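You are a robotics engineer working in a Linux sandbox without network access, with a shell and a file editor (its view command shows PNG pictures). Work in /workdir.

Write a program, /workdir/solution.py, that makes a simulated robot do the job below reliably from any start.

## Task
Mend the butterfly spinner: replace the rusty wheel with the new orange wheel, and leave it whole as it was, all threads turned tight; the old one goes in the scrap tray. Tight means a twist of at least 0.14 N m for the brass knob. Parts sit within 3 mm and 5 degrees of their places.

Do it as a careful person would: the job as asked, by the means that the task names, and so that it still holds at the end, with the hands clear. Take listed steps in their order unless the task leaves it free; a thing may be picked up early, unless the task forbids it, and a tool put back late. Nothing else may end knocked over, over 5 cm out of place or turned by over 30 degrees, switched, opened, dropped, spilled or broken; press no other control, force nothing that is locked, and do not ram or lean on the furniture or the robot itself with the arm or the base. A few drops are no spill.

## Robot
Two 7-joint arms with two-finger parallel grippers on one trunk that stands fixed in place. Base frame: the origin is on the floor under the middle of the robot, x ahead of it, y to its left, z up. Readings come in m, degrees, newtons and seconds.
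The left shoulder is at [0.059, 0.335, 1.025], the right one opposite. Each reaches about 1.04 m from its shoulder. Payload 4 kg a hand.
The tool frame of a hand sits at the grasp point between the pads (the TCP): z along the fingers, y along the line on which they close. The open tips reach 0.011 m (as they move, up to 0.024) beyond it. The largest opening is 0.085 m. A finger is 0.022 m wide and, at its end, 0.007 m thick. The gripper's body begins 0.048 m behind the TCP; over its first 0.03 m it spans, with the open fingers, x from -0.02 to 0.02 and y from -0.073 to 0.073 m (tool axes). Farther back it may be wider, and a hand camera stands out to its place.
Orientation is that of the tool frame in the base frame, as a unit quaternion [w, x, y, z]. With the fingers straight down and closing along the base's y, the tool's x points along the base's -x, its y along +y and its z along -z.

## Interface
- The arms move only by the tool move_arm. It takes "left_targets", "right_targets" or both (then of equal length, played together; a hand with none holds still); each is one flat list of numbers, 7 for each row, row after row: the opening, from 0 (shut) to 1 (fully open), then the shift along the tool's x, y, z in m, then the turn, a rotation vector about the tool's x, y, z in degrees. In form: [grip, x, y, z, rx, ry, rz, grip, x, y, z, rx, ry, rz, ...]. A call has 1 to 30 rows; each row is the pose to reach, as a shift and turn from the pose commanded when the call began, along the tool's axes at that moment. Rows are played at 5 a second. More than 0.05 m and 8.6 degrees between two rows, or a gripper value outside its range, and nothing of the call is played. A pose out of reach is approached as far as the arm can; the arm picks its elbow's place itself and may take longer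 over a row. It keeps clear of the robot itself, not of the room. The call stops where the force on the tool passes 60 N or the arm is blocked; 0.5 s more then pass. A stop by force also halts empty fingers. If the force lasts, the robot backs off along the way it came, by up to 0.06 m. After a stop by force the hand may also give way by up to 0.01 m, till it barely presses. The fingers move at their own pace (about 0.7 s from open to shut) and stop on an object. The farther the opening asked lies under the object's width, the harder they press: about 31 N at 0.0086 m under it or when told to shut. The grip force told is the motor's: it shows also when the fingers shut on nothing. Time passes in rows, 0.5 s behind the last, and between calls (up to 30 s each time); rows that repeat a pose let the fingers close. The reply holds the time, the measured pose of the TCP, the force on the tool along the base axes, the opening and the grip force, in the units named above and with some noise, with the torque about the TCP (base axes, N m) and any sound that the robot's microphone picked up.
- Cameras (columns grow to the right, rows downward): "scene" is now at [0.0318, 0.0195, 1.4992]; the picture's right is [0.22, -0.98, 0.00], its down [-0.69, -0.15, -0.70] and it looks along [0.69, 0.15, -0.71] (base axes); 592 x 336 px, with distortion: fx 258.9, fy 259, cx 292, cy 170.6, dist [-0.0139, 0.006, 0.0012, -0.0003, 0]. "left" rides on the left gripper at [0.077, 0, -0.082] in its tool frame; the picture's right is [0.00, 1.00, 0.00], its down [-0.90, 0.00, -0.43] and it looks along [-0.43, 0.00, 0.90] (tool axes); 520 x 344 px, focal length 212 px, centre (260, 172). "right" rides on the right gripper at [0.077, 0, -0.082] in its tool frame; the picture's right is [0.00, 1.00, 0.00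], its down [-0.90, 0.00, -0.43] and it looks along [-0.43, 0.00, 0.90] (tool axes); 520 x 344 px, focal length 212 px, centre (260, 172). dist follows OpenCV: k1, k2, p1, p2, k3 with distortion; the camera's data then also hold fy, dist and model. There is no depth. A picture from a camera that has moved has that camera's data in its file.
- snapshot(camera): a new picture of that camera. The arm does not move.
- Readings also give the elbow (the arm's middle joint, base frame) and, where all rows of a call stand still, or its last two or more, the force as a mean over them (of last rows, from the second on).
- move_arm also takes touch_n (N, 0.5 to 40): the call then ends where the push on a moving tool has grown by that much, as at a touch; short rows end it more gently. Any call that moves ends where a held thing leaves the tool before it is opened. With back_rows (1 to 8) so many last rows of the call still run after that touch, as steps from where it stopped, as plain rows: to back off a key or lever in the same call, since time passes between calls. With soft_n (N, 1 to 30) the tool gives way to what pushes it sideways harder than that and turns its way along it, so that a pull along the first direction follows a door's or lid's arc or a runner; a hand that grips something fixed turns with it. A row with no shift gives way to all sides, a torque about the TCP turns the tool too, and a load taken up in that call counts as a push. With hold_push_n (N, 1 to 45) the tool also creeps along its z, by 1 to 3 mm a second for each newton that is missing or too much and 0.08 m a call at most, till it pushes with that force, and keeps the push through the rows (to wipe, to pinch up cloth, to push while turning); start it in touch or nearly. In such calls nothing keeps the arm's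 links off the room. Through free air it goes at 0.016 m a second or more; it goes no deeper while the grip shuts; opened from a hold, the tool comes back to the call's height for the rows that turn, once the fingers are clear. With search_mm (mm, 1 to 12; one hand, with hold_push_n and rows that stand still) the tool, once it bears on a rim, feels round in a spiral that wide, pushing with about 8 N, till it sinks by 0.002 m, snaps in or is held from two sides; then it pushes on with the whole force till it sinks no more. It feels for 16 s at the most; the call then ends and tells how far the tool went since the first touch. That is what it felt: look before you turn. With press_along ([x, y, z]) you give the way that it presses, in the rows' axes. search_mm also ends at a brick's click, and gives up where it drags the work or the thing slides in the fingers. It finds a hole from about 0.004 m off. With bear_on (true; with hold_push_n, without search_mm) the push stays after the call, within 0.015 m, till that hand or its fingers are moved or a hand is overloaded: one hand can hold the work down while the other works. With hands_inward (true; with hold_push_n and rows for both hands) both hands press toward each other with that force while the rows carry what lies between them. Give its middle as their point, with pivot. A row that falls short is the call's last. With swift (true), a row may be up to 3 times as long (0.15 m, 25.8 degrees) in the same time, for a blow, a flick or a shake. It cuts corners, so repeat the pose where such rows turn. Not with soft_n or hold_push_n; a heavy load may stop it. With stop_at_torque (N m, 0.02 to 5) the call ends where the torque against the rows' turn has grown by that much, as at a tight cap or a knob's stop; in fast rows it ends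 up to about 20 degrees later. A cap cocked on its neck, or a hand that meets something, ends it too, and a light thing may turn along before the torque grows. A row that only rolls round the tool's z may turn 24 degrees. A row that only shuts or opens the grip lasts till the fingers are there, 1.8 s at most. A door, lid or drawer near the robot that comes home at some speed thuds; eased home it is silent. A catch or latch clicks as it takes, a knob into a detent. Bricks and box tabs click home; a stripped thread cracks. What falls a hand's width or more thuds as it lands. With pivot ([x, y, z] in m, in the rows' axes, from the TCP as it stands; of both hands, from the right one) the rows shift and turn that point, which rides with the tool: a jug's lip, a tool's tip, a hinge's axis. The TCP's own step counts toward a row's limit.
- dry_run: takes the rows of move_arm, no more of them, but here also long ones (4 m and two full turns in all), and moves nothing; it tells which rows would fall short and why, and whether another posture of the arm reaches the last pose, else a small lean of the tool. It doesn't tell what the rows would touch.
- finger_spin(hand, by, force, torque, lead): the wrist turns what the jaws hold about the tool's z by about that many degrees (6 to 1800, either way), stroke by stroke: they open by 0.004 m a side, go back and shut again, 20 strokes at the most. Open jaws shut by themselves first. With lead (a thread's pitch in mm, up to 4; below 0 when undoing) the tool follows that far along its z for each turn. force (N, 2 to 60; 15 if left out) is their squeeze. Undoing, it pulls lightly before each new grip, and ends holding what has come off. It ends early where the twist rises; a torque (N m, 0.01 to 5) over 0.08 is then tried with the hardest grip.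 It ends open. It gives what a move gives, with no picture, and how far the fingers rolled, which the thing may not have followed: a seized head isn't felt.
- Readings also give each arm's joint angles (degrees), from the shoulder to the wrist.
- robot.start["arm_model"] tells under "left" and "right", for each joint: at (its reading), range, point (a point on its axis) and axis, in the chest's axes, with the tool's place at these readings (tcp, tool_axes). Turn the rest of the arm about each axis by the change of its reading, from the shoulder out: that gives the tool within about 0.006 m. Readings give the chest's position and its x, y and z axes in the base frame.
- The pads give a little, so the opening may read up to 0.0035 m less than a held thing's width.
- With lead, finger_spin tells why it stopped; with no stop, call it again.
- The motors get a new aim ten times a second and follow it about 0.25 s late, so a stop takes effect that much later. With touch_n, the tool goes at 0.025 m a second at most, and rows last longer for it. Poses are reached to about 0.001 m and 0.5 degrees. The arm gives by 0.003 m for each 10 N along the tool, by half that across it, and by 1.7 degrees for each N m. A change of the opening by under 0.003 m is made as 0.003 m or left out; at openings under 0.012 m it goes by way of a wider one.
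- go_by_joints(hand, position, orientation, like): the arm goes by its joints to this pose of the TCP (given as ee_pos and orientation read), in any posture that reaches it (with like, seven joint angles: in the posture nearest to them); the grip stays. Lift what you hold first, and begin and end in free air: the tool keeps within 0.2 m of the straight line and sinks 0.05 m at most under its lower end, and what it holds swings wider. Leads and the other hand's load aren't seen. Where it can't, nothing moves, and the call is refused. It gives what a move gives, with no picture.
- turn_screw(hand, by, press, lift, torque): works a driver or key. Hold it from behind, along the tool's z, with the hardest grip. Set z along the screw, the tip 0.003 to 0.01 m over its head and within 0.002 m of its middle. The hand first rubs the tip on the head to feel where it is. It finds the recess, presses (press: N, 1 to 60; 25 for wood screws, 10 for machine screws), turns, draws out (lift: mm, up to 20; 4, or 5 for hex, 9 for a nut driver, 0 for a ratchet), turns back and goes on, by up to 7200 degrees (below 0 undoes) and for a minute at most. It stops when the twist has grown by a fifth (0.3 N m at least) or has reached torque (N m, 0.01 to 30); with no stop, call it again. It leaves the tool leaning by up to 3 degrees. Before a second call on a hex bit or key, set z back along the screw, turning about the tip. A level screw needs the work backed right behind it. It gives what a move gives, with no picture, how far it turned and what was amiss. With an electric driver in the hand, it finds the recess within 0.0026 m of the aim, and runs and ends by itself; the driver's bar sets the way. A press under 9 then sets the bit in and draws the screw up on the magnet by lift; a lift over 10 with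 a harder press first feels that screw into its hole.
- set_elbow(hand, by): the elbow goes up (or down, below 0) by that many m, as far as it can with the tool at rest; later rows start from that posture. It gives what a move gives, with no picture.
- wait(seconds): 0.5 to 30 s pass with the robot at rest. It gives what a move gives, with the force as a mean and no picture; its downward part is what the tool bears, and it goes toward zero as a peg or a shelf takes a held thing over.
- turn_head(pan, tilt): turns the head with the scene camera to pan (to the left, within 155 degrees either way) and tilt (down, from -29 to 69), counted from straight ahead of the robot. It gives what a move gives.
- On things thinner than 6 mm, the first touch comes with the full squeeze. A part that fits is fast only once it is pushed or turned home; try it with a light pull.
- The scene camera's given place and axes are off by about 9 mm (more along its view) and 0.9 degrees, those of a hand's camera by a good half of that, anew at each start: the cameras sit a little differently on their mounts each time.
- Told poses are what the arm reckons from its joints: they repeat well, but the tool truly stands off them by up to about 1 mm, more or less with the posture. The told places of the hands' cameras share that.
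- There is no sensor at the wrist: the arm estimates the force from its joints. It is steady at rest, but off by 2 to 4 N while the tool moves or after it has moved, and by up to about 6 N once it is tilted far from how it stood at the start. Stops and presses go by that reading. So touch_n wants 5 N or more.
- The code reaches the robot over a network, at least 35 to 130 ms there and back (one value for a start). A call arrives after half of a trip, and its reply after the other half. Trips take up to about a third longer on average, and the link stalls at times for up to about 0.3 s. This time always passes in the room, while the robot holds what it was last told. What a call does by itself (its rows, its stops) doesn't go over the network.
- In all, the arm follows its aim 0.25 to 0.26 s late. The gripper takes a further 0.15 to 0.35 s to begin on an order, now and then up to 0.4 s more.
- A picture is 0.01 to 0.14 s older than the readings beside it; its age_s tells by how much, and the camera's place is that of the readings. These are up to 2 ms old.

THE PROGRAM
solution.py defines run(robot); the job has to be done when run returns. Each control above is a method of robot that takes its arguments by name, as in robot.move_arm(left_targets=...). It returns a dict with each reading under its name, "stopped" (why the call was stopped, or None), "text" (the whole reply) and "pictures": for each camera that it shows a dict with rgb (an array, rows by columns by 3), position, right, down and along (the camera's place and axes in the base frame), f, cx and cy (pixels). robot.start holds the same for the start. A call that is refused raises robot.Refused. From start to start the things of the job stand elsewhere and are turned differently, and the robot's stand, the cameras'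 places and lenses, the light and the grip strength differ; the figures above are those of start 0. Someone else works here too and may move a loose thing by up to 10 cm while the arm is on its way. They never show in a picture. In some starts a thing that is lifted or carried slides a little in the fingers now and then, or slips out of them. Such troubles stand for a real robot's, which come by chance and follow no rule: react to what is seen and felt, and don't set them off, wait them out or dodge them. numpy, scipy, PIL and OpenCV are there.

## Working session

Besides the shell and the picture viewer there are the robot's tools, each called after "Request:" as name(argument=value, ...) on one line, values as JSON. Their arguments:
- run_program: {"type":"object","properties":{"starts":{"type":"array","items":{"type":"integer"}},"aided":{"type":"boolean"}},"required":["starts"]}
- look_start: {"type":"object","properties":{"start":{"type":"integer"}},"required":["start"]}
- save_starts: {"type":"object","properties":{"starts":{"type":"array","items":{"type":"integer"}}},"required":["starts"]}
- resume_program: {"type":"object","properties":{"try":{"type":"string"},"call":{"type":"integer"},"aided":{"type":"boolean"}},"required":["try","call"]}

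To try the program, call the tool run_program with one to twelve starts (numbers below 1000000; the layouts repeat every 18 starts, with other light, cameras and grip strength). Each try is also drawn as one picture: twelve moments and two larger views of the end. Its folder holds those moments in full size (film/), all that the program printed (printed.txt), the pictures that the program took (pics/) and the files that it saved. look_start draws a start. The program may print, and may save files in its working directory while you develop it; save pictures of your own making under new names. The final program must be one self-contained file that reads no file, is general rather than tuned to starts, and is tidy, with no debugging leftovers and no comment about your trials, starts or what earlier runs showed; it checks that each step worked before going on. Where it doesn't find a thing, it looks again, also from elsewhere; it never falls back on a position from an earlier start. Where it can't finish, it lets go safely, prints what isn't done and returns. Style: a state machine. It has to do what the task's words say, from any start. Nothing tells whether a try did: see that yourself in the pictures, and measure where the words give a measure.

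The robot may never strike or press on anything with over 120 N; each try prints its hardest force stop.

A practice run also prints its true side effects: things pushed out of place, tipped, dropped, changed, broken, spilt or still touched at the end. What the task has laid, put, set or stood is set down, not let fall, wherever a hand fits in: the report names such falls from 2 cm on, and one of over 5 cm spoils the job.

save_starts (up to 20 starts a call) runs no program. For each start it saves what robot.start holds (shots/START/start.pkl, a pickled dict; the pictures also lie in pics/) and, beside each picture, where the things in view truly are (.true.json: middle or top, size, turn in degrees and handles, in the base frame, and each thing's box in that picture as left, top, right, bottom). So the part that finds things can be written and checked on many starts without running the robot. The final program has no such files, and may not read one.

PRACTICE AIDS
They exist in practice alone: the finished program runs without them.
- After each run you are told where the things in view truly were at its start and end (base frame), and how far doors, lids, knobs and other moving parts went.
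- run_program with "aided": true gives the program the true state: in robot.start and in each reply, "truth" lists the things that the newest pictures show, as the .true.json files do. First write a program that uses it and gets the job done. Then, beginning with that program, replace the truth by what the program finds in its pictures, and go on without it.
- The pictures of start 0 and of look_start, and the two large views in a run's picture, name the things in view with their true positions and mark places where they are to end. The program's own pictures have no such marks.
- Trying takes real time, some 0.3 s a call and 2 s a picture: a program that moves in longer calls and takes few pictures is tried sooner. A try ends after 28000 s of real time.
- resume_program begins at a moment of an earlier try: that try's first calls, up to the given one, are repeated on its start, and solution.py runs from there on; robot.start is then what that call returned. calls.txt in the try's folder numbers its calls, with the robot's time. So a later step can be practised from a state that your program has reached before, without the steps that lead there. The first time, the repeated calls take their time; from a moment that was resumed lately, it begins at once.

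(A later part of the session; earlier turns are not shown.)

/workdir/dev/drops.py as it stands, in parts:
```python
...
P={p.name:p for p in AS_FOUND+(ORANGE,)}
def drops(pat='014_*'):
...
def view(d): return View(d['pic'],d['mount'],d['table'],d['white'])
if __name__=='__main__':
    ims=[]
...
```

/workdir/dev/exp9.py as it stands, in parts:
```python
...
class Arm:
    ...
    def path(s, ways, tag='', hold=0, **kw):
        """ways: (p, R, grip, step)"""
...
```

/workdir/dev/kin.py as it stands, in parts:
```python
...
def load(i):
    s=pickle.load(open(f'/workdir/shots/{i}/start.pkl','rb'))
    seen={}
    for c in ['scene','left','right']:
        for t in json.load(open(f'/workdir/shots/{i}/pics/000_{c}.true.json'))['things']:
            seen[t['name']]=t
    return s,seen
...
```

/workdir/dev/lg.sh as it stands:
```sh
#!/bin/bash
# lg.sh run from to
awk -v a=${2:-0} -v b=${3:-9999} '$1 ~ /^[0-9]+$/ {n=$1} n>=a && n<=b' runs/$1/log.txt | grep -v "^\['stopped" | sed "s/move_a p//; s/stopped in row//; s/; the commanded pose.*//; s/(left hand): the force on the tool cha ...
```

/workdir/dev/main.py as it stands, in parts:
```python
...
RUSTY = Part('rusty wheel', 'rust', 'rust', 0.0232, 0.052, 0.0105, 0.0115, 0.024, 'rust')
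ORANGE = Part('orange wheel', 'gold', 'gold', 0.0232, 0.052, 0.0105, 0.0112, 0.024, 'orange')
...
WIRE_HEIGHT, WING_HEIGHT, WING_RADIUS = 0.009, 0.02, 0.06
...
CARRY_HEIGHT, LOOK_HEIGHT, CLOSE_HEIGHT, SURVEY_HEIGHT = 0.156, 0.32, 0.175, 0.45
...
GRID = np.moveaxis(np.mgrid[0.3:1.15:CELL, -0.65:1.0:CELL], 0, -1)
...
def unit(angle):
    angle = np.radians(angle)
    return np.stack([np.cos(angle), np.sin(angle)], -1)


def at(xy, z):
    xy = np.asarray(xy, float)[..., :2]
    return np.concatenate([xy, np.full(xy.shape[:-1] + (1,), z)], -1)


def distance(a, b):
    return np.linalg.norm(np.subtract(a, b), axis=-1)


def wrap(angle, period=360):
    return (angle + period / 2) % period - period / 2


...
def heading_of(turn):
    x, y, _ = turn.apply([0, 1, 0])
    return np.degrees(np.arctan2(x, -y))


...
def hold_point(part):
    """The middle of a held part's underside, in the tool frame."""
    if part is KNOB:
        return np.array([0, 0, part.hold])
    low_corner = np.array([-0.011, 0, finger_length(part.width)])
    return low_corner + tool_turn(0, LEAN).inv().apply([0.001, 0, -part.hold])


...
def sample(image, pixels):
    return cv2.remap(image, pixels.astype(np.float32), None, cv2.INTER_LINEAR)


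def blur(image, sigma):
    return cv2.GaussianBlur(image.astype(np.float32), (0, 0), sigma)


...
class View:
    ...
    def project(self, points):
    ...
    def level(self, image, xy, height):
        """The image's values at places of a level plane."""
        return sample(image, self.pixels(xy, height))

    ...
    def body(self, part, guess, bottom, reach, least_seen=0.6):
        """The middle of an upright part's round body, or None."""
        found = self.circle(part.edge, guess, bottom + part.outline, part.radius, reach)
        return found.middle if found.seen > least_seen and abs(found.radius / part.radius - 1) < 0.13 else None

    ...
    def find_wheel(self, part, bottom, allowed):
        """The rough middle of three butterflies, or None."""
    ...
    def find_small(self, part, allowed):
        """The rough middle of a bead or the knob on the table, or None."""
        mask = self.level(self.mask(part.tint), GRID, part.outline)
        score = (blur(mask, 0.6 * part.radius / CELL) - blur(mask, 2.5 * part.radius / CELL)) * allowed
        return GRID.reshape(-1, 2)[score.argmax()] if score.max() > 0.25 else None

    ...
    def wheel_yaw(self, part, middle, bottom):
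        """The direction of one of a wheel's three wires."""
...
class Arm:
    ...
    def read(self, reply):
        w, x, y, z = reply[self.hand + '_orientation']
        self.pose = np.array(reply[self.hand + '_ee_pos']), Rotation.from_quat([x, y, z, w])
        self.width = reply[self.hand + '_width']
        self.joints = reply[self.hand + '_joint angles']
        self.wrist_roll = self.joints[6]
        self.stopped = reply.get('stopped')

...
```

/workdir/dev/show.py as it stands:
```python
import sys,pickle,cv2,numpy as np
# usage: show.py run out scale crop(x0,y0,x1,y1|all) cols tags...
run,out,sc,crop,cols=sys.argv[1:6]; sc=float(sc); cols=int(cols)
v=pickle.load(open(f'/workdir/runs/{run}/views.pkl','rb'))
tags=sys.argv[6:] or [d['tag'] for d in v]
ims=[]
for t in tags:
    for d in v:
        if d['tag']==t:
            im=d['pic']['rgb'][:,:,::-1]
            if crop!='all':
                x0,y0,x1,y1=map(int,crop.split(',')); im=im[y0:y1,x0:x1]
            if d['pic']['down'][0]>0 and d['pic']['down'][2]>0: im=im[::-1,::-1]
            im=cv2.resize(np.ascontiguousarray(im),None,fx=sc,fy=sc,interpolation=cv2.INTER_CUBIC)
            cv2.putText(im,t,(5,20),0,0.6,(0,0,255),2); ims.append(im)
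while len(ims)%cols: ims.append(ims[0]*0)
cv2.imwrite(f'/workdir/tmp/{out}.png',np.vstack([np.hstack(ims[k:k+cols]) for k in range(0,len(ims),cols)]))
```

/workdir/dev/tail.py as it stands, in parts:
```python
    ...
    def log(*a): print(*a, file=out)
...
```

Request:
run_program(starts=[200,201,203,204])

```text
start 200: the program ran to its end; ended at 529 s after 223 calls; force stops 0; side effects: none; picture: runs/015_start200/film.png
truly, at the start (base frame, m): cast iron spinner foot middle [0.655, 0.022, 0.812], turned -113.0 degrees; new orange wheel middle [0.709, 0.28, 0.756], turned 18.0 degrees; green bead middle [0.655, 0.022, 0.826], turned -113.0 degrees; blue wheel middle [0.663, 0.01, 0.85], turned -53.0 degrees; brass knob middle [0.655, 0.022, 0.892], turned -113.0 degrees; rusty wheel middle [0.647, 0.008, 0.807], turned -113.0 degrees; spinner scrap top [0.698, -0.28, 0.744], turned -90.0 degrees
truly, at the end (base frame, m): cast iron spinner foot middle [0.655, 0.023, 0.812], turned -113.0 degrees; new orange wheel middle [0.671, 0.021, 0.808], turned 7.0 degrees; green bead middle [0.656, 0.023, 0.826], turned -113.0 degrees; blue wheel middle [0.663, 0.009, 0.85], turned -54.0 degrees; red bead middle [0.656, 0.022, 0.867], turned -125.0 degrees; brass knob middle [0.655, 0.023, 0.892], turned 97.0 degrees; rusty wheel middle [0.692, -0.296, 0.759], turned -129.0 degrees; spinner scrap top [0.698, -0.28, 0.744], turned -90.0 degrees
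The spinner is mended.

start 201: the program ran to its end; ended at 633 s after 285 calls; force stops 0; side effects: none; picture: runs/015_start201/film.png
truly, at the start (base frame, m): cast iron spinner foot middle [0.671, 0.069, 0.812], turned -113.0 degrees; new orange wheel middle [0.785, 0.304, 0.756], turned -60.0 degrees; green bead middle [0.671, 0.069, 0.826], turned -113.0 degrees; blue wheel middle [0.678, 0.056, 0.85], turned -53.0 degrees; red bead middle [0.671, 0.069, 0.867], turned -113.0 degrees; brass knob middle [0.671, 0.069, 0.892], turned -113.0 degrees; rusty wheel middle [0.662, 0.054, 0.807], turned -113.0 degrees; spinner scrap top [0.748, -0.18, 0.744], turned -90.0 degrees
truly, at the end (base frame, m): cast iron spinner foot middle [0.671, 0.07, 0.812], turned -113.0 degrees; new orange wheel middle [0.661, 0.058, 0.808], turned -115.0 degrees; green bead middle [0.671, 0.07, 0.826], turned -117.0 degrees; blue wheel middle [0.656, 0.07, 0.85], turned -175.0 degrees; red bead middle [0.671, 0.07, 0.867], turned -117.0 degrees; brass knob middle [0.671, 0.07, 0.892], turned 78.0 degrees; rusty wheel middle [0.742, -0.194, 0.759], turned -132.0 degrees; spinner scrap top [0.748, -0.18, 0.744], turned -90.0 degrees
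The spinner is mended.

start 203: the program ran to its end; ended at 526 s after 224 calls; force stops 0; side effects: none; picture: runs/015_start203/film.png
truly, at the start (base frame, m): cast iron spinner foot middle [0.674, 0.078, 0.812], turned -78.0 degrees; new orange wheel middle [0.719, 0.288, 0.756], turned 108.0 degrees; green bead middle [0.674, 0.078, 0.826], turned -78.0 degrees; blue wheel middle [0.688, 0.072, 0.85], turned -18.0 degrees; red bead middle [0.674, 0.078, 0.867], turned -78.0 degrees; brass knob middle [0.674, 0.078, 0.892], turned -78.0 degrees; rusty wheel middle [0.676, 0.061, 0.807], turned -78.0 degrees; spinner scrap top [0.698, -0.23, 0.744], turned -90.0 degrees; scrap tray middle [0.698, -0.23, 0.752], turned -90.0 degrees
truly, at the end (base frame, m): cast iron spinner foot middle [0.674, 0.078, 0.812], turned -79.0 degrees; new orange wheel middle [0.688, 0.085, 0.808], turned 41.0 degrees; green bead middle [0.674, 0.078, 0.826], turned -86.0 degrees; blue wheel middle [0.688, 0.071, 0.85], turned -20.0 degrees; red bead middle [0.674, 0.079, 0.867], turned -82.0 degrees; brass knob middle [0.674, 0.078, 0.892], turned -26.0 degrees; rusty wheel middle [0.697, -0.249, 0.759], turned -102.0 degrees; spinner scrap top [0.698, -0.23, 0.744], turned -90.0 degrees
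The spinner is mended.

start 204: the program ran to its end; ended at 503 s after 210 calls; force stops 0; side effects: none; picture: runs/015_start204/film.png
truly, at the start (base frame, m): cast iron spinner foot middle [0.643, 0.146, 0.812], turned -138.0 degrees; new orange wheel middle [0.676, 0.445, 0.756], turned 153.0 degrees; green bead middle [0.643, 0.146, 0.826], turned -138.0 degrees; blue wheel middle [0.645, 0.131, 0.85], turned -78.0 degrees; red bead middle [0.643, 0.146, 0.867], turned -138.0 degrees; brass knob middle [0.643, 0.146, 0.892], turned -138.0 degrees; rusty wheel middle [0.63, 0.136, 0.807], turned -138.0 degrees; spinner scrap top [0.698, -0.18, 0.744], turned -90.0 degrees
truly, at the end (base frame, m): cast iron spinner foot middle [0.644, 0.146, 0.812], turned -138.0 degrees; new orange wheel middle [0.644, 0.161, 0.808], turned 102.0 degrees; green bead middle [0.644, 0.146, 0.826], turned -139.0 degrees; blue wheel middle [0.645, 0.131, 0.85], turned -78.0 degrees; red bead middle [0.643, 0.145, 0.867], turned -139.0 degrees; brass knob middle [0.644, 0.146, 0.892], turned 44.0 degrees; rusty wheel middle [0.686, -0.186, 0.759], turned -160.0 degrees; spinner scrap top [0.698, -0.18, 0.744], turned -90.0 degrees
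The spinner is mended.
```

```bash
cd /workdir; for r in runs/015_*; do echo $r; grep -n "search_mm\|!!\|ALIGN" $r/log.txt | cut -c1-60,150-420; done; grep -h "finger" runs/015_*/log.txt | cut -c1-20,130-400
```

```text
runs/015_start200
223: 155  314.2 move_a p [649.1, 25.1, 872.0] F [0.4, -3.1, press_along': [-0.6154163376063628, -0.0017496499198744325, 0.7882002728573047]}  ['the left tool went since the first touch: [-0.0007, 0.001, -0.0003]']
234:## ALIGN 
267: 183  364.6 move_a p [648.5, 24.3, 886.7] F [3.9, -1.7, ress_along': [-0.6085555224137551, 0.0008948286112940573, 0.793510790992459]}  ['the left tool went since the first touch: [-0.0003, 0.0003, -0.0005]']
runs/015_start201
171: 125  271.6 move_a p [666.5, 73.2, 832.1] F [-4.4, -2.8,'press_along': [-0.613279272175648, -0.001871193821658207, 0.7898639331893748]}  
198: 142  316.5 move_a p [665.5, 71.6, 845.4] F [-1.5, -4.7,press_along': [-0.6152037727317291, -0.00030412347413047436, 0.7883680774394404]}  ['the left tool went since the first touch: [-0.0005, 0.0003, -0.0008]']
227:## ALIGN 
295:## ALIGN 
311:## ALIGN 
327:## ALIGN 
386: 262  492.8 move_a p [670.3, 70.6, 908.0] F [-2.1, 0.4, press_along': [-0.00228207530848518, 0.0038461269221884316, 0.9999899996699889]} stopped in row 5 (left hand): it sank and bears again, or is held from two sides; the commanded pose is now the measured one ['the left tool went since the first touch: [-0.0029, 0.0003, -0.
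runs/015_start203
179:## ALIGN 
238: 166  325.7 move_a p [666.6, 80.7, 870.1] F [1.7, -2.3, ss_along': [-0.6158836434029463, -0.0019178120544186689, 0.7878347921903651]}  ['the left tool went since the first touch: [-0.0005, 0.0008, -0.0019]']
292: 199  373.0 move_a p [674.0, 78.1, 905.3] F [-0.1, 0.2,  'press_along': [0.011340113401134012, -0.003924039240392404, 0.9999279992799928]} stopped in row 5 (left hand): it sank and bears again, or is held from two sides; the commanded pose is now the measured one ['the left tool went since the first touch: [-0.0001, 0.0002, -
runs/015_start204
196: 140  301.3 move_a p [635.7, 147.6, 844.3] F [-2.6, -6.4 'press_along': [-0.6175453042836957, 0.0009573509160789098, 0.7865347294534306]}  ['the left tool went since the first touch: [-0.0002, 0.0007, -0.0003]']
 216  508.2 finger p: 720, 'force': 20, 'torque': 0.3, 'lead': 1.0} the twist at the wrist rose to the torque asked for ['fingers rolled: 348.0', 'strokes: 5']
 217  520.2 finger p: 720, 'force': 20, 'torque': 0.3, 'lead': 1.0} the twist at the wrist rose to the torque asked for ['fingers rolled: 0.0', 'strokes: 2']
 278  613.9 finger p': 720, 'force': 20, 'torque': 0.3, 'lead': 1.0} the twist at the wrist rose to the torque asked for ['fingers rolled: 362.0', 'strokes: 5']
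 279  625.4 finger p: 720, 'force': 20, 'torque': 0.3, 'lead': 1.0} the twist at the wrist rose to the torque asked for ['fingers rolled: 2.0', 'strokes: 2']
 215  491.5 finger p720, 'force': 20, 'torque': 0.3, 'lead': 1.0} the twist at the wrist rose to the torque asked for ['fingers rolled: 353.0', 'strokes: 5']
 216  503.2 finger p720, 'force': 20, 'torque': 0.3, 'lead': 1.0} the twist at the wrist rose to the torque asked for ['fingers rolled: 0.0', 'strokes: 2']
 203  484.5 finger p 720, 'force': 20, 'torque': 0.3, 'lead': 1.0} the twist at the wrist rose to the torque asked for ['fingers rolled: 358.0', 'strokes: 5']
 204  496.9 finger p 720, 'force': 20, 'torque': 0.3, 'lead': 1.0} the twist at the wrist rose to the torque asked for ['fingers rolled: 0.0', 'strokes: 2']
```

View /workdir/runs/015_start201/film.png

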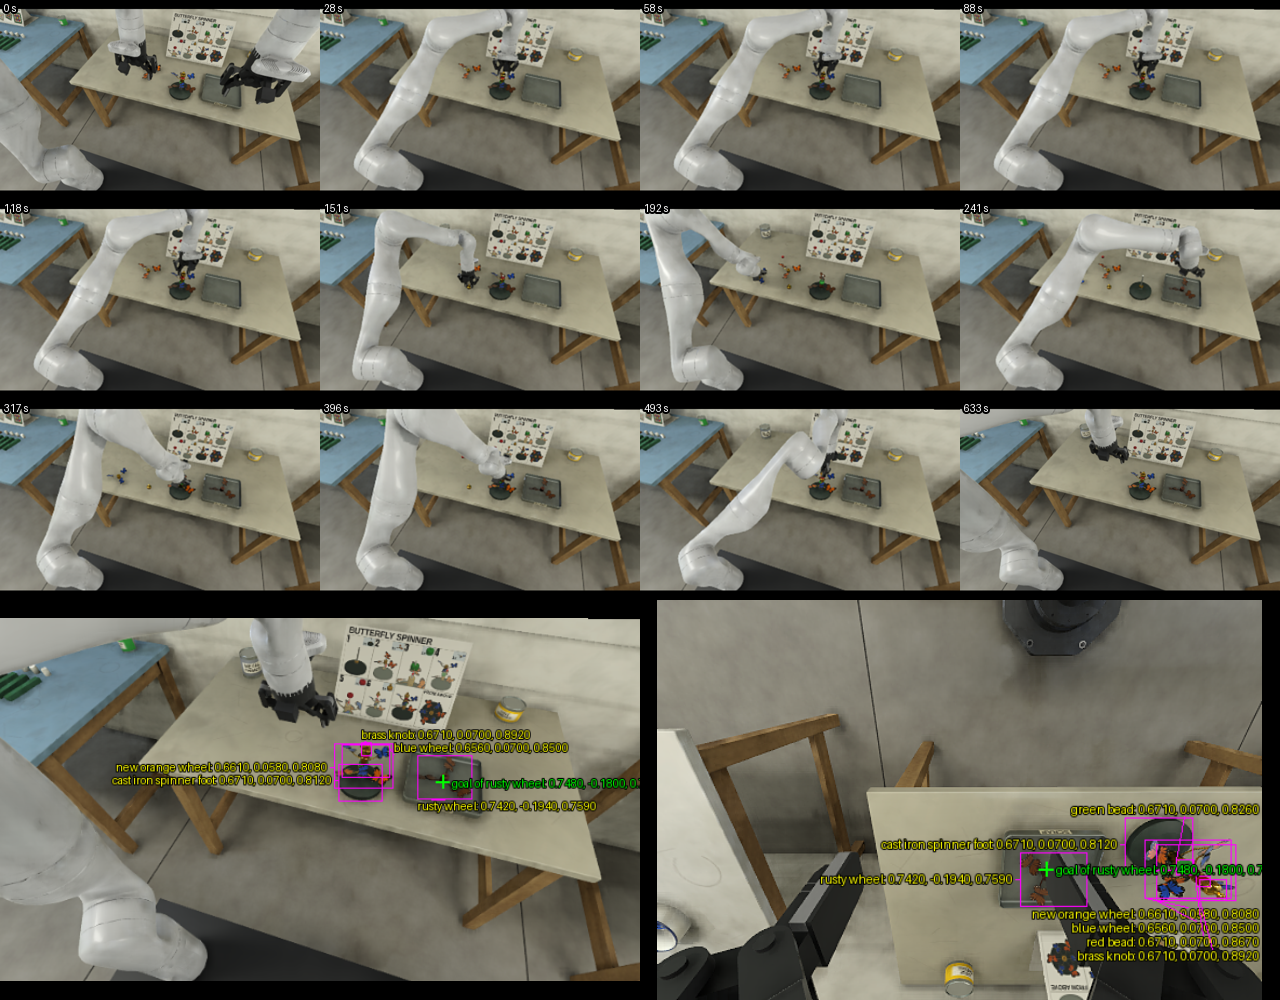

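```bash
cd /workdir; dev/lg.sh 015_start201 119 240 170 | sed 's/j \[[^]]*\] e [0-9.]*//' | grep -v "^ = foot\|pic *$"
```

```text
 119 250.2 [774.9,316.6,806.5] F [-1.5,0.2,-0.4] w 39.5  
 120 252.1 [775.1,315.6,778.2] F [-1.3,1.9,1.4] w 39.5  t9 
 121 253.5 [775.5,316.7,778.5] F [-2.1,1.1,0.2] w 23.9  
## THREAD orange wheel
 122 256.6 [668.0,72.5,935.0] F [-2.0,0.3,-0.7] w 23.9  
 = body ('orange wheel',[674.6,69.7])
 124 258.9 [667.2,73.3,912.2] F [-2.4,0.2,0.5] w 23.9  t7 8 TOUCH
 125 271.6 [666.5,73.2,832.1] F [-4.4,-2.8,0.5] w 23.9  {'hold_push_n': 8,'search_mm': 2,'press_along': [-0.613279272175648,-0.001871193
 126 272.4 [666.9,72.9,829.8] F [-4.4,-2.1,3.2] w 23.9  t7 
 127 274.5 [666.9,73.0,829.9] F [-1.5,-1.4,0.7] w 39.3  
 128 276.3 [666.7,73.8,928.8] F [-1.6,-0.6,-1.6] w 39.3  
## INSPECT 
 129 277.1 [666.6,74.0,949.3] F [-0.1,-0.4,-0.9] w 39.3  
 130 278.7 [663.9,72.3,949.8] F [-2.7,0.4,-1.3] w 85.3  
 = wheel_yaw ('orange wheel',6.5)
## FETCH 
 132 282.2 [771.4,485.4,949.7] F [-1.2,-0.7,-1.1] w 85.3  
 = find_small ('green bead',[825.0,511.0])
 = headings [22.9,-13.3]
 134 284.6 [814.3,509.1,805.9] F [-3.3,0.1,0.3] w 49.1  
 = body ('green bead',[824.6,511.0])
 136 286.1 [817.4,508.9,797.8] F [-1.9,-0.7,1.3] w 45.2  
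 137 288.0 [818.7,508.6,769.9] F [-1.3,-0.9,0.8] w 45.2  t9 
 138 289.9 [818.7,508.7,770.1] F [-1.2,-0.8,0.9] w 29.1  
## THREAD green bead
 139 294.1 [666.5,72.2,926.1] F [-1.3,0.5,-1.4] w 29.1  
 = body ('green bead',[673.8,70.7])
 141 297.7 [665.9,71.3,872.2] F [-2.5,-1.6,-0.8] w 29.1  t7 14 TOUCH
 142 316.5 [665.5,71.6,845.4] F [-1.5,-4.7,7.9] w 28.9  {'hold_push_n': 8,'search_mm': 2,'press_along': [-0.6152037727317291,-0.000304123
 143 317.5 [665.6,71.4,845.5] F [-4.3,-3.7,9.6] w 28.9  t7 
 144 319.4 [665.6,71.5,845.4] F [-2.1,-0.6,0.5] w 44.7  
 145 321.7 [665.5,72.7,921.5] F [-1.5,-1.3,-1.3] w 44.7  
## INSPECT 
 146 322.6 [665.2,72.5,948.8] F [-1.5,1.0,-0.9] w 44.7  
 147 323.9 [663.5,72.5,949.5] F [-0.9,1.1,-0.5] w 84.8  
 = wheel_yaw ('orange wheel',-0.7)
## TAKE 
 149 325.4 [666.1,72.7,926.3] F [-1.7,-1.0,-0.9] w 44.7  
 150 327.4 [667.3,73.7,867.5] F [-1.6,-0.6,0.1] w 44.7  
 151 329.0 [666.2,73.3,846.3] F [-0.7,1.1,-0.5] w 44.7  t9 
 152 330.8 [665.5,71.4,846.9] F [-1.6,-2.8,-0.1] w 28.3  
 153 332.9 [666.6,72.1,926.0] F [-2.3,-0.9,-1.2] w 28.3  
## PARK green bead
 154 335.6 [832.7,278.1,812.5] F [-1.7,0.6,-0.4] w 28.3  
 155 338.5 [836.0,276.9,770.6] F [-2.1,1.2,-0.4] w 28.3  t5 10 TOUCH
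 156 339.8 [836.0,277.0,770.5] F [-2.2,1.3,-0.3] w 44.7  
 157 340.8 [836.0,277.4,830.3] F [-2.0,-1.1,-0.2] w 44.7  
 158 342.2 [783.1,271.0,951.0] F [-1.9,0.1,0.3] w 84.8  
 = find_small ('green bead',[843.0,280.0])
## INSPECT 
 160 344.4 [663.6,73.1,949.1] F [-1.2,0.4,-0.9] w 84.8  
 = wheel_yaw ('orange wheel',-0.7)
## ALIGN 
 162 346.0 [666.4,71.9,934.0] F [-1.8,-1.3,0.1] w 39.3  
 163 347.4 [666.7,72.4,850.1] F [-1.7,-0.6,-1.1] w 39.3  
 164 348.9 [666.1,72.1,830.3] F [-2.6,0.1,0.4] w 39.3  t9 
 165 350.3 [666.0,71.6,830.4] F [-2.1,-1.5,0.0] w 23.1  
 166 351.4 [665.8,70.8,832.2] F [-1.4,-2.4,-2.5] w 23.1  
 167 352.3 [665.9,70.7,830.7] F [-3.1,-2.5,-0.5] w 23.1  t6 
 168 353.5 [666.1,72.1,829.7] F [-2.2,1.1,-0.4] w 39.3  
 169 354.9 [665.7,70.8,928.0] F [-2.0,0.0,0.5] w 39.3  
## INSPECT 
 170 355.8 [665.9,71.6,950.3] F [-0.5,-1.0,0.0] w 39.3  
 171 357.4 [663.4,72.6,949.9] F [-0.9,-0.6,0.3] w 85.3  
 = wheel_yaw ('orange wheel',5.0)
## FETCH 
 173 359.4 [783.1,275.2,949.9] F [-1.2,0.5,-0.9] w 85.3  
 = find_small ('green bead',[846.0,280.0])
 = headings [6.0,-13.3]
 175 361.1 [835.8,277.2,804.9] F [-2.6,-1.7,-1.2] w 49.1  
 = body ('green bead',[843.3,278.2])
 177 362.6 [836.2,277.7,798.7] F [-1.5,-0.3,0.6] w 45.2  
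 178 364.5 [836.2,277.9,770.9] F [-2.4,-0.4,0.8] w 45.2  t9 
 179 365.7 [836.1,277.8,770.9] F [-2.1,-0.8,0.5] w 28.3  
## THREAD green bead
 180 369.1 [667.5,73.9,925.7] F [-0.5,-2.0,-1.0] w 28.3  
 = body ('green bead',[674.9,72.4])
 182 373.8 [665.5,71.0,847.1] F [-1.6,0.8,1.3] w 28.3  t7 18 TOUCH
 183 375.8 [664.5,69.4,847.0] F [-1.7,1.5,0.2] w 44.7  
 184 377.1 [664.5,70.6,928.2] F [-0.7,-0.7,-0.6] w 44.7  
## INSPECT 
 185 378.0 [664.9,71.0,949.3] F [-1.4,-0.4,-0.3] w 44.7  
 186 379.3 [663.2,72.3,949.7] F [-1.9,-0.6,-0.6] w 84.8  
 = wheel_yaw ('orange wheel',5.0)
## FETCH 
 188 381.9 [613.9,467.8,949.3] F [-2.2,-1.3,-0.8] w 84.8  
 = find_wheel ('blue wheel',[669.0,493.0])
 = body ('blue wheel',[669.2,493.4])
 = wheel_yaw ('blue wheel',-15.4)
 = headings [24.6,-13.9]
 190 383.6 [659.7,489.1,805.1] F [-2.5,-0.1,-0.1] w 43.7  
 = body ('blue wheel',[669.0,492.9])
 192 385.3 [662.6,489.7,805.9] F [-3.2,-0.4,-0.9] w 39.5  
 193 387.1 [663.1,489.3,778.0] F [-1.5,-0.2,1.4] w 39.5  t9 
 194 388.6 [662.7,490.7,778.4] F [-1.9,0.7,1.6] w 23.1  
## THREAD blue wheel
 195 392.7 [667.4,72.7,936.1] F [-1.9,-1.1,-2.2] w 23.1  
 = body ('blue wheel',[673.9,71.4])
 197 396.3 [665.8,71.4,874.3] F [-2.0,-2.4,4.4] w 23.1  t7 
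 198 398.8 [666.2,71.5,874.6] F [-0.9,1.2,0.6] w 38.7  
 199 400.6 [665.4,71.3,926.0] F [-2.0,-0.4,-1.1] w 39.3  
## INSPECT 
 200 401.4 [665.6,71.4,949.5] F [-0.7,-0.5,-1.0] w 39.3  
 201 402.8 [663.3,72.3,950.3] F [-0.4,0.1,-0.5] w 85.3  
 = wheel_yaw ('orange wheel',3.8)
 = wheel_yaw ('blue wheel',3.8)
## ALIGN 
 203 404.9 [666.6,67.7,934.5] F [-2.7,0.3,-0.8] w 39.3  
 204 406.1 [666.3,68.3,894.2] F [-3.6,-0.7,-1.1] w 39.3  
 205 407.9 [666.3,68.7,873.5] F [-1.4,1.0,-0.4] w 39.3  t9 
 206 409.1 [666.4,68.6,873.8] F [-1.0,0.3,-0.1] w 23.9  
 207 411.4 [667.4,73.8,876.0] F [-0.1,-4.0,-0.4] w 23.9  
 208 412.3 [667.8,74.0,872.9] F [-1.5,-2.1,0.3] w 23.9  t6 
 209 413.7 [667.5,75.0,873.1] F [-1.6,-0.4,-0.1] w 38.7  
 210 414.8 [668.0,74.7,928.5] F [-0.8,-0.2,-1.4] w 38.7  
## INSPECT 
 211 415.6 [668.2,75.3,949.5] F [-1.2,0.2,-0.8] w 38.7  
 212 417.5 [663.7,72.4,950.0] F [-0.6,0.7,-0.4] w 85.3  
 = wheel_yaw ('orange wheel',5.4)
 = wheel_yaw ('blue wheel',-48.0)
## ALIGN 
 214 419.1 [666.8,72.0,934.5] F [-1.8,-0.6,-0.2] w 39.3  
 215 420.2 [666.2,71.9,894.1] F [-1.2,0.7,0.0] w 39.3  
 216 421.7 [665.9,70.7,875.0] F [-2.4,-1.2,2.4] w 39.3  t9 
 217 422.9 [666.1,71.3,873.3] F [-2.3,-2.1,-1.0] w 23.9  
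 218 423.9 [666.4,71.9,875.3] F [-0.4,-3.1,-1.4] w 23.9  
 219 424.8 [666.2,72.0,873.6] F [-0.2,-3.7,0.0] w 23.9  t6 
 220 426.1 [666.0,72.1,873.5] F [-1.7,-3.0,0.9] w 38.7  
 221 427.1 [666.7,73.4,929.0] F [-1.9,-0.3,-1.2] w 39.3  
## INSPECT 
 222 428.0 [666.2,72.4,949.7] F [-2.3,-0.1,0.6] w 39.3  
 223 429.5 [664.2,73.4,950.1] F [-0.8,-0.5,0.0] w 85.3  
 = wheel_yaw ('orange wheel',5.5)
 = wheel_yaw ('blue wheel',-59.5)
## ALIGN 
 225 431.7 [666.7,73.0,933.8] F [-2.4,-0.1,0.2] w 39.3  
 226 433.5 [666.8,72.8,895.2] F [-1.6,0.2,-0.8] w 39.3  
 227 435.1 [666.2,72.1,874.9] F [-1.8,-0.2,1.3] w 39.3  t9 
 228 436.6 [665.9,72.0,874.7] F [-1.9,-1.3,-0.5] w 23.9  
 229 437.6 [666.0,71.2,876.7] F [-2.3,-2.3,-2.0] w 23.9  
 230 438.5 [666.1,71.2,875.0] F [-4.3,-2.6,1.0] w 23.9  t6 
 231 439.7 [666.2,71.3,873.9] F [-1.7,-2.8,-0.1] w 38.7  
 232 441.5 [665.9,72.0,928.3] F [-1.6,0.9,-0.7] w 39.3  
## INSPECT 
 233 442.3 [665.6,72.0,949.6] F [-2.1,0.1,-2.0] w 39.3  
 234 443.7 [663.6,72.6,950.0] F [-2.8,-0.3,-1.3] w 85.3  
 = wheel_yaw ('orange wheel',5.3)
 = wheel_yaw ('blue wheel',-54.6)
## FETCH 
 236 446.9 [859.8,395.0,949.0] F [-3.1,0.9,-0.4] w 85.3  
 = find_small ('red bead',[918.0,412.0])
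 = headings [15.1,-13.3]
 238 449.8 [906.9,410.6,804.5] F [-2.9,0.2,-1.2] w 42.1  
 = body ('red bead',[917.6,412.7])
 240 451.3 [910.6,410.9,798.1] F [-2.5,1.3,-1.7] w 38.0  
```

```bash
cd /workdir; python3 dev/show.py 015_start201 a 1.2 90,0,430,300 3 189 191 196 202 213 235
```

```text
(no output)
```

View /workdir/tmp/a.png

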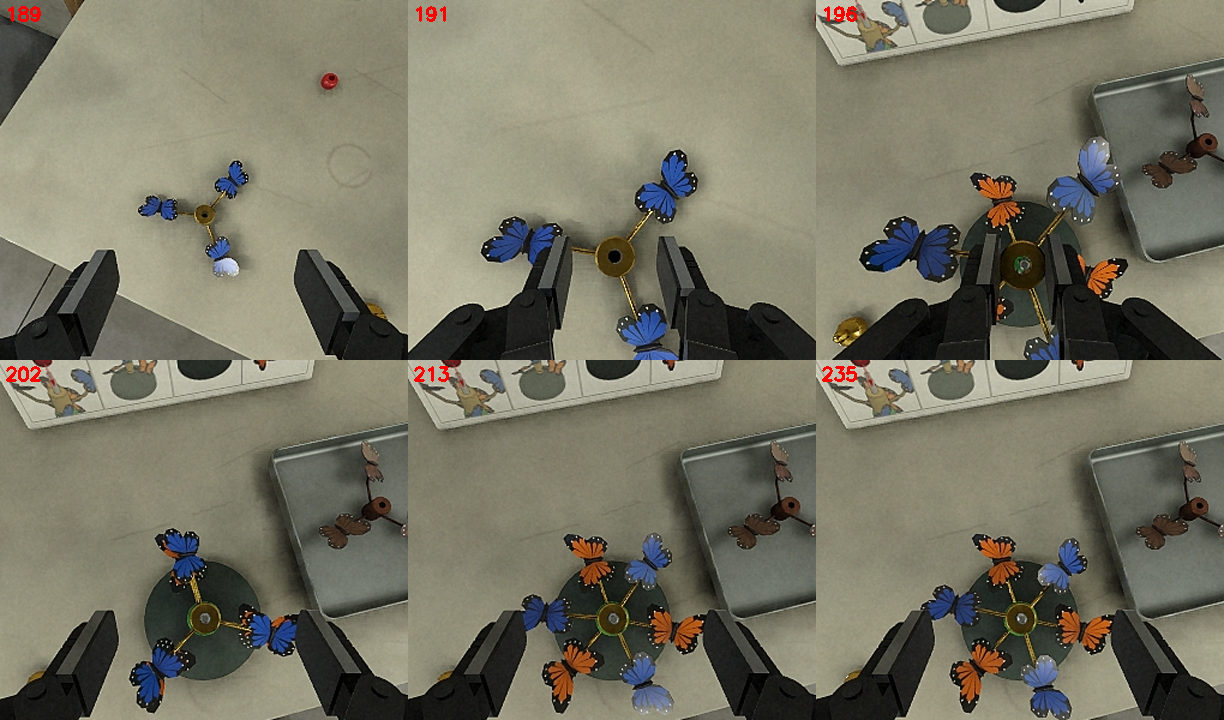

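```bash
cd /workdir; cat > dev/t_kick.py <<'E'
import sys; sys.path.insert(0,'/workdir/dev')
from drops import *
rows=[]
for r in sorted(sum([glob.glob('runs/'+a) for a in sys.argv[1:]],[])):
    if r.endswith('012_start75'): continue
    vs=pickle.load(open(f'{r}/views.pkl','rb')); L=open(f'{r}/log.txt').read().split('\n')
    for d,e in zip(vs,vs[1:]):
        if d['state']=='THREAD' and 'wheel' in d['held'] and e['state']=='INSPECT':
            part=P[d['held']]; R=Rotation.from_matrix(d['R']); pt=d['p']+R.apply(hold_point(part)); V=view(d)
            m=V.body(part,pt[:2],pt[2]-d['table'],0.008,0.28)
            y0=V.wheel_yaw(part,m,pt[2]-d['table']); y1=view(e).wheel_yaw(part,e['rod'],part.seat)
            seg=[l for l in L if l[:4].strip().isdigit() and int(d['tag'])<int(l[:4])<int(e['tag'])]
            rows.append((round(wrap(y0-heading_of(R),120)),round(wrap(y1-y0,120),1),r[-8:],d['tag'],part.name,'search'*any('search' in l for l in seg),[ (l.split('p [')[1].split(']')[0].split()[-1],'T'*('force on the tool' in l)) for l in seg[:-3]]))
for x in sorted(rows): print(*x)
E
python3 dev/t_kick.py '012_*' '015_*'; for r in runs/015_* runs/012_start7[29] runs/012_start85; do echo $r; grep "wheel_yaw\|## ALIGN\|## THREAD\|## GAUGE" $r/log.txt | sed "s/ *= wheel_yaw ('\(.\)[a-z ]*', \(.*\))/\1\2/; s/## //; s/ wheel//; s/ bead//" | tr '\n' ' '; echo; done
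```

```text
-53 1.3 _start72 119 orange wheel  [('829.8', ''), ('827.0', '')]
-40 57.0 start201 196 blue wheel  [('874.3', ''), ('874.6', '')]
-36 -3.0 start200 153 blue wheel search [('909.9', 'T'), ('872.0', ''), ('872.2', ''), ('872.4', '')]
-28 -0.0 start203 123 orange wheel  [('828.8', ''), ('828.8', '')]
-27 -0.7 _start85 290 blue wheel  [('874.4', ''), ('874.4', '')]
-9 0.1 _start72 177 blue wheel  [('873.4', ''), ('873.4', '')]
-3 -3.2 start203 164 blue wheel search [('910.6', 'T'), ('870.1', ''), ('870.3', ''), ('870.1', '')]
-2 -0.2 _start79 149 blue wheel  [('872.9', ''), ('872.6', '')]
0 -0.3 start204 123 orange wheel  [('828.4', ''), ('828.5', '')]
21 -0.7 start200 123 orange wheel  [('827.8', ''), ('828.1', '')]
28 -1.0 _start85 187 orange wheel  [('830.2', ''), ('830.3', '')]
33 0.4 start201 123 orange wheel search [('912.2', 'T'), ('832.1', ''), ('829.8', ''), ('829.9', '')]
34 0.3 _start79 119 orange wheel  [('828.7', ''), ('828.6', '')]
48 -0.0 start204 155 blue wheel  [('873.1', 'T'), ('873.2', '')]
runs/015_start200
GAUGE  r7.2 b-53.1 b-53.0 b-53.2 o18.6 THREAD orange o7.1 THREAD green o7.3 b-31.4 THREAD blue o7.2 b-55.2 ALIGN  o7.3 b-54.0 THREAD red o7.2 b-54.2 o7.2 b-54.4 
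runs/015_start201
GAUGE  r6.6 b-53.8 b-53.5 b-53.4 o-59.4 THREAD orange o6.5 THREAD green o-0.7 o-0.7 ALIGN  o5.0 THREAD green o5.0 b-15.4 THREAD blue o3.8 b3.8 ALIGN  o5.4 b-48.0 ALIGN  o5.5 b-59.5 ALIGN  o5.3 b-54.6 THREAD red o5.4 b-54.6 o5.2 b-54.9 
runs/015_start203
GAUGE  r41.8 b-19.0 b-19.0 b-19.1 o-12.7 THREAD orange o44.1 ALIGN  o42.0 THREAD green o41.9 b14.2 THREAD blue o41.8 b-20.4 THREAD red o42.0 b-20.4 o41.7 b-20.5 
runs/015_start204
GAUGE  r-18.1 b42.3 b42.5 b42.4 o33.1 THREAD orange o-18.4 THREAD green o-17.8 b-53.1 THREAD blue o-18.0 b42.0 THREAD red o-18.0 b42.1 o-17.9 b41.9 
runs/012_start72
GAUGE  r47.0 b-13.1 b-13.1 b-13.3 o-10.9 THREAD orange o49.2 ALIGN  o46.9 THREAD green o47.0 b19.7 THREAD blue o46.8 b36.3 THREAD blue o46.5 b-12.8 THREAD red o46.6 b-12.8 o46.6 b-13.0 
runs/012_start79
GAUGE  r37.4 b-22.8 b-22.9 b-23.0 o1.7 THREAD orange o37.3 THREAD green o37.5 b15.4 THREAD blue o37.4 b-23.2 THREAD red o37.8 b-23.3 o37.7 b-23.4 
runs/012_start85
GAUGE  r27.2 b-33.3 b-33.1 b-33.2 o4.1 THREAD orange o45.5 THREAD orange o-52.8 THREAD orange o58.1 THREAD orange o-44.4 THREAD orange o22.4 ALIGN  o22.8 ALIGN  o24.3 ALIGN  o26.9 THREAD green o26.9 THREAD green o26.8 THREAD green o27.0 b-17.7 THREAD blue o26.9 b-34.1 THREAD red o27.0 b-33.8 THREAD red o27.0 b-33.9 o26.7 b-33.8 
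```

```bash
cd /workdir; cat > dev/t_stray.py <<'E'
import sys; sys.path.insert(0,'/workdir/dev')
import main,time
from drops import *
from scipy.ndimage import maximum_filter
def ring(self,tint,middle,height,radii,order):
    angles=np.arange(0,360,2)
    places=middle+np.linspace(*radii,20)[:,None,None]*unit(angles)
    moment=np.mean(self.level(self.mask(tint),places,height)*np.exp(1j*order*np.radians(angles)))
    return abs(moment),np.angle(moment,deg=True)/max(order,1)
def patches(views,tint,size,points):
    score=0
    for view in views:
        mask,sigma=view.mask(tint),size*view.picture['f']/LOOK_HEIGHT
        px=view.project(points).reshape(points.shape[0],-1,2)
        score=score+np.sqrt(np.maximum(sample(blur(mask,0.6*sigma)-blur(mask,2*sigma),px),0)).reshape(points.shape[:-1])
    return score/len(views)
def pose(views,part,guess):
    table=views[0].table
    points=at(guess,table)+np.moveaxis(np.mgrid[-0.12:0.12:0.002,-0.12:0.12:0.002,0.006:0.11:0.003],0,-1)
    score=patches(views,part.tint,part.radius,points)
    if not part.wings:
        c=points.reshape(-1,3)[score.argmax()]
        return c,None,score.max()
    peaks=(score==maximum_filter(score,7))&(score>0.2)
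    order=np.argsort(-score[peaks])[:40]
    hubs,hs=points[peaks][order],score[peaks][order]
    tilts=[(x,y,0) for x in range(-70,71,7) for y in range(-70,71,7) if np.hypot(x,y)<72]
    T=Rotation.from_rotvec(tilts,degrees=True).as_matrix()
    W=at(WING_RADIUS*unit(np.arange(0,360,8)),WING_HEIGHT-0.012)
    wings=patches(views,part.wings,0.02,hubs[:,None,None]+np.einsum('tij,wj->twi',T,W))
    sc=wings.reshape(len(hubs),len(T),3,-1).mean(2).max(2)+0.5*hs[:,None]
    i,j=np.unravel_index(sc.argmax(),sc.shape)
    return hubs[i],T[j][:,2],(hs[i],sc.max()-0.5*hs[i])
OFF={'new orange wheel':[0.015,-0.0034],'rusty wheel':[0.0168,-0.0018],'blue wheel':[0.015,-0.0013]}
if __name__=='__main__':
  ims=[]
  for x in drops():
    t=x['truth']; part=x['part']
    if not t or len(x['views'])<4: print(x['run'],part.name,'skipped',t and t['centre']); continue
    V=[view(d) for d in x['views'][1:4]]; c=np.array(t['centre']); t0=time.time()
    if part.wings:
        a=np.radians(t['yaw']); o=np.array([[np.cos(a),-np.sin(a)],[np.sin(a),np.cos(a)]])@OFF[t['name']]; c[:2]-=o
    v0=view(x['views'][0]); al=distance(GRID,x['views'][0]['rod'])<0.45
    rough=v0.find_wheel(part,0,al) if part.wings else v0.find_small(part,al)
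    p,ax,s=pose(V,part,c[:2]+0.02)
    ex=''
    if not part.wings:
        h=p[2]-V[2].table
        ex=[np.round(ring(V[2],part.tint,p[:2],h,np.array(r)*part.radius,o),2) for r,o in (((0.7,1.1),2),((1.2,1.8),1))]
    print(x['run'],x['views'][3]['tag'],part.name[:5],'tilt',t['tilt'],'z',round(c[2]-.74,3),'rough',None if rough is None else round(distance(rough,c[:2]),3),'err',np.round((p-c)*1e3),'tilt',ax is not None and round(np.degrees(np.arccos(ax[2]))),np.round(s,2),*ex,round(time.time()-t0,1))
E
python3 dev/t_stray.py
```

```text
108 63 brass tilt 19 z 0.039 rough 0.009 err [ 0.  2. 22.] tilt False 0.57 [  0.1 -54. ] [ 1.000e-02 -8.353e+01] 0.2
108 81 red b tilt 180 z 0.007 rough 0.004 err [ 0. -2.  0.] tilt False 0.73 [1.000e-02 4.031e+01] [0. 0.] 0.1
108 99 blue  tilt 0 z 0.014 rough 0.002 err [ 0. -2.  8.] tilt 31 [0.79 0.67] 0.2
108 117 green tilt 143 z 0.022 rough 0.004 err [ 2. -2. -3.] tilt False 0.78 [5.000e-02 7.793e+01] [ 1.0000e-02 -1.7916e+02] 0.1
108 135 rusty tilt 23 z 0.019 rough 0.313 err [ 0. -2.  3.] tilt 25 [0.77 0.69] 0.2
108 153 orang tilt 180 z 0.016 rough 0.01 err [  2. -10.   9.] tilt 22 [0.73 0.62] 0.2
110 65 brass tilt 0 z 0.017 rough 0.126 err [ 0.  0. -8.] tilt False 0.78 [ 1.000e-02 -4.878e+01] [  0.   -72.12] 0.1
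110 83 red b tilt 180 z 0.007 rough 0.005 err [-4. -4. -1.] tilt False 0.43 [ 2.000e-02 -4.136e+01] [0. 0.] 0.1
110 101 blue  tilt 0 z 0.014 rough 0.001 err [2. 0. 7.] tilt 25 [0.74 0.69] 0.2
110 green bead skipped None
112 63 brass tilt 0 z 0.017 rough 0.001 err [0. 0. 1.] tilt False 0.76 [ 5.000e-02 -6.705e+01] [ 0.   -0.06] 0.1
112 81 red b tilt 90 z 0.01 rough 0.002 err [114. 102.  56.] tilt False 0.75 [ 0.17 70.76] [ 0.   60.06] 0.1
112 99 blue  tilt 20 z 0.022 rough 0.003 err [  6. -10.  -4.] tilt 29 [0.46 0.59] 0.2
112 117 green tilt 145 z 0.026 rough 0.004 err [-2.  2. -5.] tilt False 0.75 [ 0.04 15.9 ] [  0.  -58.7] 0.1
112 135 rusty tilt 45 z 0.035 rough 0.356 err [0. 0. 1.] tilt 43 [0.75 0.67] 0.2
112 153 orang tilt 21 z 0.028 rough 0.004 err [-2.  0.  2.] tilt 29 [0.67 0.71] 0.2
115 brass knob skipped [0.878, 0.073, 0.754]
115 75 red b tilt 0 z 0.007 rough 0.002 err [ 0.  0. -0.] tilt False 0.76 [0.01 2.27] [0. 0.] 0.1
115 93 blue  tilt 0 z 0.014 rough 0.003 err [0. 0. 8.] tilt 28 [0.76 0.68] 0.2
115 111 green tilt 0 z 0.01 rough 0.001 err [ 0.  0. -3.] tilt False 0.76 [0.03 9.02] [0. 0.] 0.1
115 129 rusty tilt 16 z 0.027 rough 0.003 err [ 0.  0. -2.] tilt 25 [0.8  0.65] 0.2
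115 orange wheel skipped [0.609, -0.203, 0.016]
117 63 brass tilt 90 z 0.014 rough 0.35 err [-2. -4.  3.] tilt False 0.69 [3.000e-02 7.688e+01] [1.000e-02 4.877e+01] 0.1
117 84 red b tilt 180 z 0.007 rough 0.001 err [ 2.  0. -2.] tilt False 0.72 [ 0.04 25.72] [  0.  174.8] 0.1
117 102 blue  tilt 52 z 0.047 rough None err [ 8. -8. -9.] tilt 60 [0.75 0.53] 0.2
117 120 green tilt 90 z 0.014 rough 0.002 err [ 2.  0. -6.] tilt False 0.69 [ 0.16 88.14] [0. 0.] 0.1
117 138 rusty tilt 0 z 0.015 rough 0.323 err [0. 0. 8.] tilt 25 [0.78 0.71] 0.2
119 63 brass tilt 90 z 0.014 rough 0.007 err [2. 6. 5.] tilt False 0.68 [ 0.09 -4.82] [ 4.0000e-02 -1.0627e+02] 0.1
119 84 red b tilt 0 z 0.007 rough 0.002 err [ 0.  0. -0.] tilt False 0.76 [1.000e-02 5.611e+01] [0. 0.] 0.1
119 105 blue  tilt 156 z 0.08 rough 0.013 err [4. 2. 5.] tilt 29 [0.68 0.47] 0.2
119 123 green tilt 0 z 0.01 rough 0.002 err [ 0.  0. -0.] tilt False 0.77 [3.000e-02 3.889e+01] [0. 0.] 0.1
119 141 rusty tilt 59 z 0.079 rough 0.379 err [-12.  18. -60.] tilt 71 [0.65 0.53] 0.2
122 brass knob skipped [0.899, 0.165, 0.754]
122 75 red b tilt 0 z 0.007 rough 0.001 err [ 0.  0. -1.] tilt False 0.76 [2.000e-02 4.657e+01] [0. 0.] 0.1
122 96 blue  tilt 0 z 0.014 rough 0.001 err [0. 0. 7.] tilt 36 [0.8  0.65] 0.2
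122 green bead skipped None
125 63 brass tilt 90 z 0.014 rough 0.216 err [ 8.  0. -4.] tilt False 0.7 [ 0.14 73.64] [5.0000e-02 1.7101e+02] 0.1
125 84 red b tilt 0 z 0.007 rough 0.002 err [0. 2. 3.] tilt False 0.75 [1.000e-02 2.585e+01] [0. 0.] 0.1
```

```bash
cd /workdir; cat > dev/t_wing.py <<'E'
from t_stray import *
for x in drops():
    t=x['truth']; part=x['part']
    if not t or len(x['views'])<4 or not part.wings or t['tilt']: continue
    V=[view(d) for d in x['views'][0:4]]; c=np.array(t['centre'])
    a=np.radians(t['yaw']); c[:2]-=np.array([[np.cos(a),-np.sin(a)],[np.sin(a),np.cos(a)]])@OFF[t['name']]
    out=[]
    for k in range(3):
        u=unit(t['yaw']+120*k); v=unit(t['yaw']+120*k+90)
        pts=at(c[:2]+0.06*u,0.74)+np.moveaxis(np.mgrid[-0.02:0.02:0.001,-0.02:0.02:0.001,0:0.05:0.001],0,-1)
        s=patches(V,part.wings,0.02,pts); p=pts.reshape(-1,3)[s.argmax()]
        out.append(np.round(np.array([(p[:2]-c[:2])@u,(p[:2]-c[:2])@v,p[2]-0.74])*1e3))
    print(x['run'],part.name,*out)
# colours of wings
for part,name in ((RUSTY,'rusty wheel'),(ORANGE,'new orange wheel')):
  A=[]
  for r in sorted(glob.glob('runs/01[24]_*')):
    C=[]
    for d in pickle.load(open(f'{r}/views.pkl','rb')):
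        t=d['truth'].get(name)
        if not t or t['tilt'] or d['held'] or d['white'] is None or t['centre'][2]>0.77: continue
        V=view(d); c=np.array(t['centre']); a=np.radians(t['yaw']); c[:2]-=np.array([[np.cos(a),-np.sin(a)],[np.sin(a),np.cos(a)]])@OFF[name]
        if distance(V.position[:2],c[:2])>0.2: continue
        pts=(c[:2]+np.linspace(0.045,0.07,8)[:,None,None]*unit((t['yaw']+np.array([0,120,240])[:,None]+np.arange(-12,13,3)).ravel()))
        col=V.level(V.rgb,pts,0.02).reshape(-1,3); m=V.level(V.mask('rust'),pts,0.02).ravel()>0.9; C.append(col[m])
    if C:
        C=np.vstack(C); r_,g,b=C.T; print(part.name,r[-3:],len(C),'r',np.percentile(r_,[10,50,90]).round(2),'r-g',np.percentile(r_-g,[10,50,90]).round(2),'share',np.percentile((r_-g)/(C.sum(1)+.3),[10,50,90]).round(2))
E
cd /workdir; PYTHONPATH=dev python3 dev/t_wing.py
```

```text
Traceback (most recent call last):
  File "/workdir/dev/t_wing.py", line 1, in <module>
    from t_stray import *
  File "/workdir/dev/t_stray.py", line 2, in <module>
    import main,time
  File "/workdir/dev/main.py", line 11, in <module>
    import cv2
ModuleNotFoundError: No module named 'cv2'
```

```bash
cd /workdir; python3 dev/t_wing.py
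```

```text
108 blue wheel [56. -2. 22.] [54.  2.  7.] [55.  2. 19.]
110 blue wheel [56. -0. 18.] [55.  2. 19.] [59.  1. 21.]
115 blue wheel [56.  1. 19.] [56.  0. 18.] [53.  1. 11.]
117 rusty wheel [58.  3.  0.] [63.  3. 18.] [59. -0. 22.]
122 blue wheel [50.  1. 30.] [55.  1.  1.] [55.  1. 24.]
rusty wheel t72 175 r [0.38 0.51 0.63] r-g [0.11 0.17 0.19] share [0.09 0.12 0.14]
rusty wheel t75 164 r [0.38 0.54 0.65] r-g [0.12 0.18 0.25] share [0.09 0.13 0.17]
rusty wheel t79 172 r [0.38 0.53 0.69] r-g [0.11 0.17 0.19] share [0.08 0.11 0.14]
rusty wheel t85 172 r [0.41 0.55 0.62] r-g [0.11 0.18 0.23] share [0.09 0.12 0.15]
rusty wheel 117 701 r [0.42 0.57 0.66] r-g [0.11 0.19 0.23] share [0.09 0.13 0.15]
orange wheel t72 582 r [0.39 0.96 1.15] r-g [0.2  0.46 0.55] share [0.16 0.23 0.29]
orange wheel t75 7991 r [0.56 1.07 1.34] r-g [0.23 0.5  0.61] share [0.13 0.22 0.26]
orange wheel t79 629 r [0.37 1.02 1.25] r-g [0.18 0.47 0.57] share [0.13 0.22 0.28]
orange wheel t85 2493 r [0.48 1.05 1.33] r-g [0.19 0.42 0.54] share [0.1  0.19 0.25]
orange wheel 108 1566 r [0.47 0.96 1.19] r-g [0.2  0.45 0.53] share [0.14 0.22 0.28]
orange wheel 110 1668 r [0.48 1.   1.26] r-g [0.2  0.46 0.56] share [0.14 0.21 0.26]
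orange wheel 112 2533 r [0.44 0.98 1.2 ] r-g [0.19 0.43 0.52] share [0.13 0.21 0.26]
orange wheel 115 1061 r [0.53 1.1  1.31] r-g [0.2  0.47 0.56] share [0.11 0.21 0.25]
orange wheel 117 651 r [0.62 0.99 1.2 ] r-g [0.21 0.42 0.52] share [0.11 0.21 0.24]
orange wheel 119 1154 r [0.48 0.94 1.24] r-g [0.21 0.42 0.54] share [0.11 0.21 0.25]
orange wheel 122 614 r [0.46 1.03 1.32] r-g [0.2  0.46 0.59] share [0.13 0.22 0.26]
orange wheel 125 157 r [0.45 1.01 1.21] r-g [0.18 0.46 0.57] share [0.13 0.22 0.28]
```

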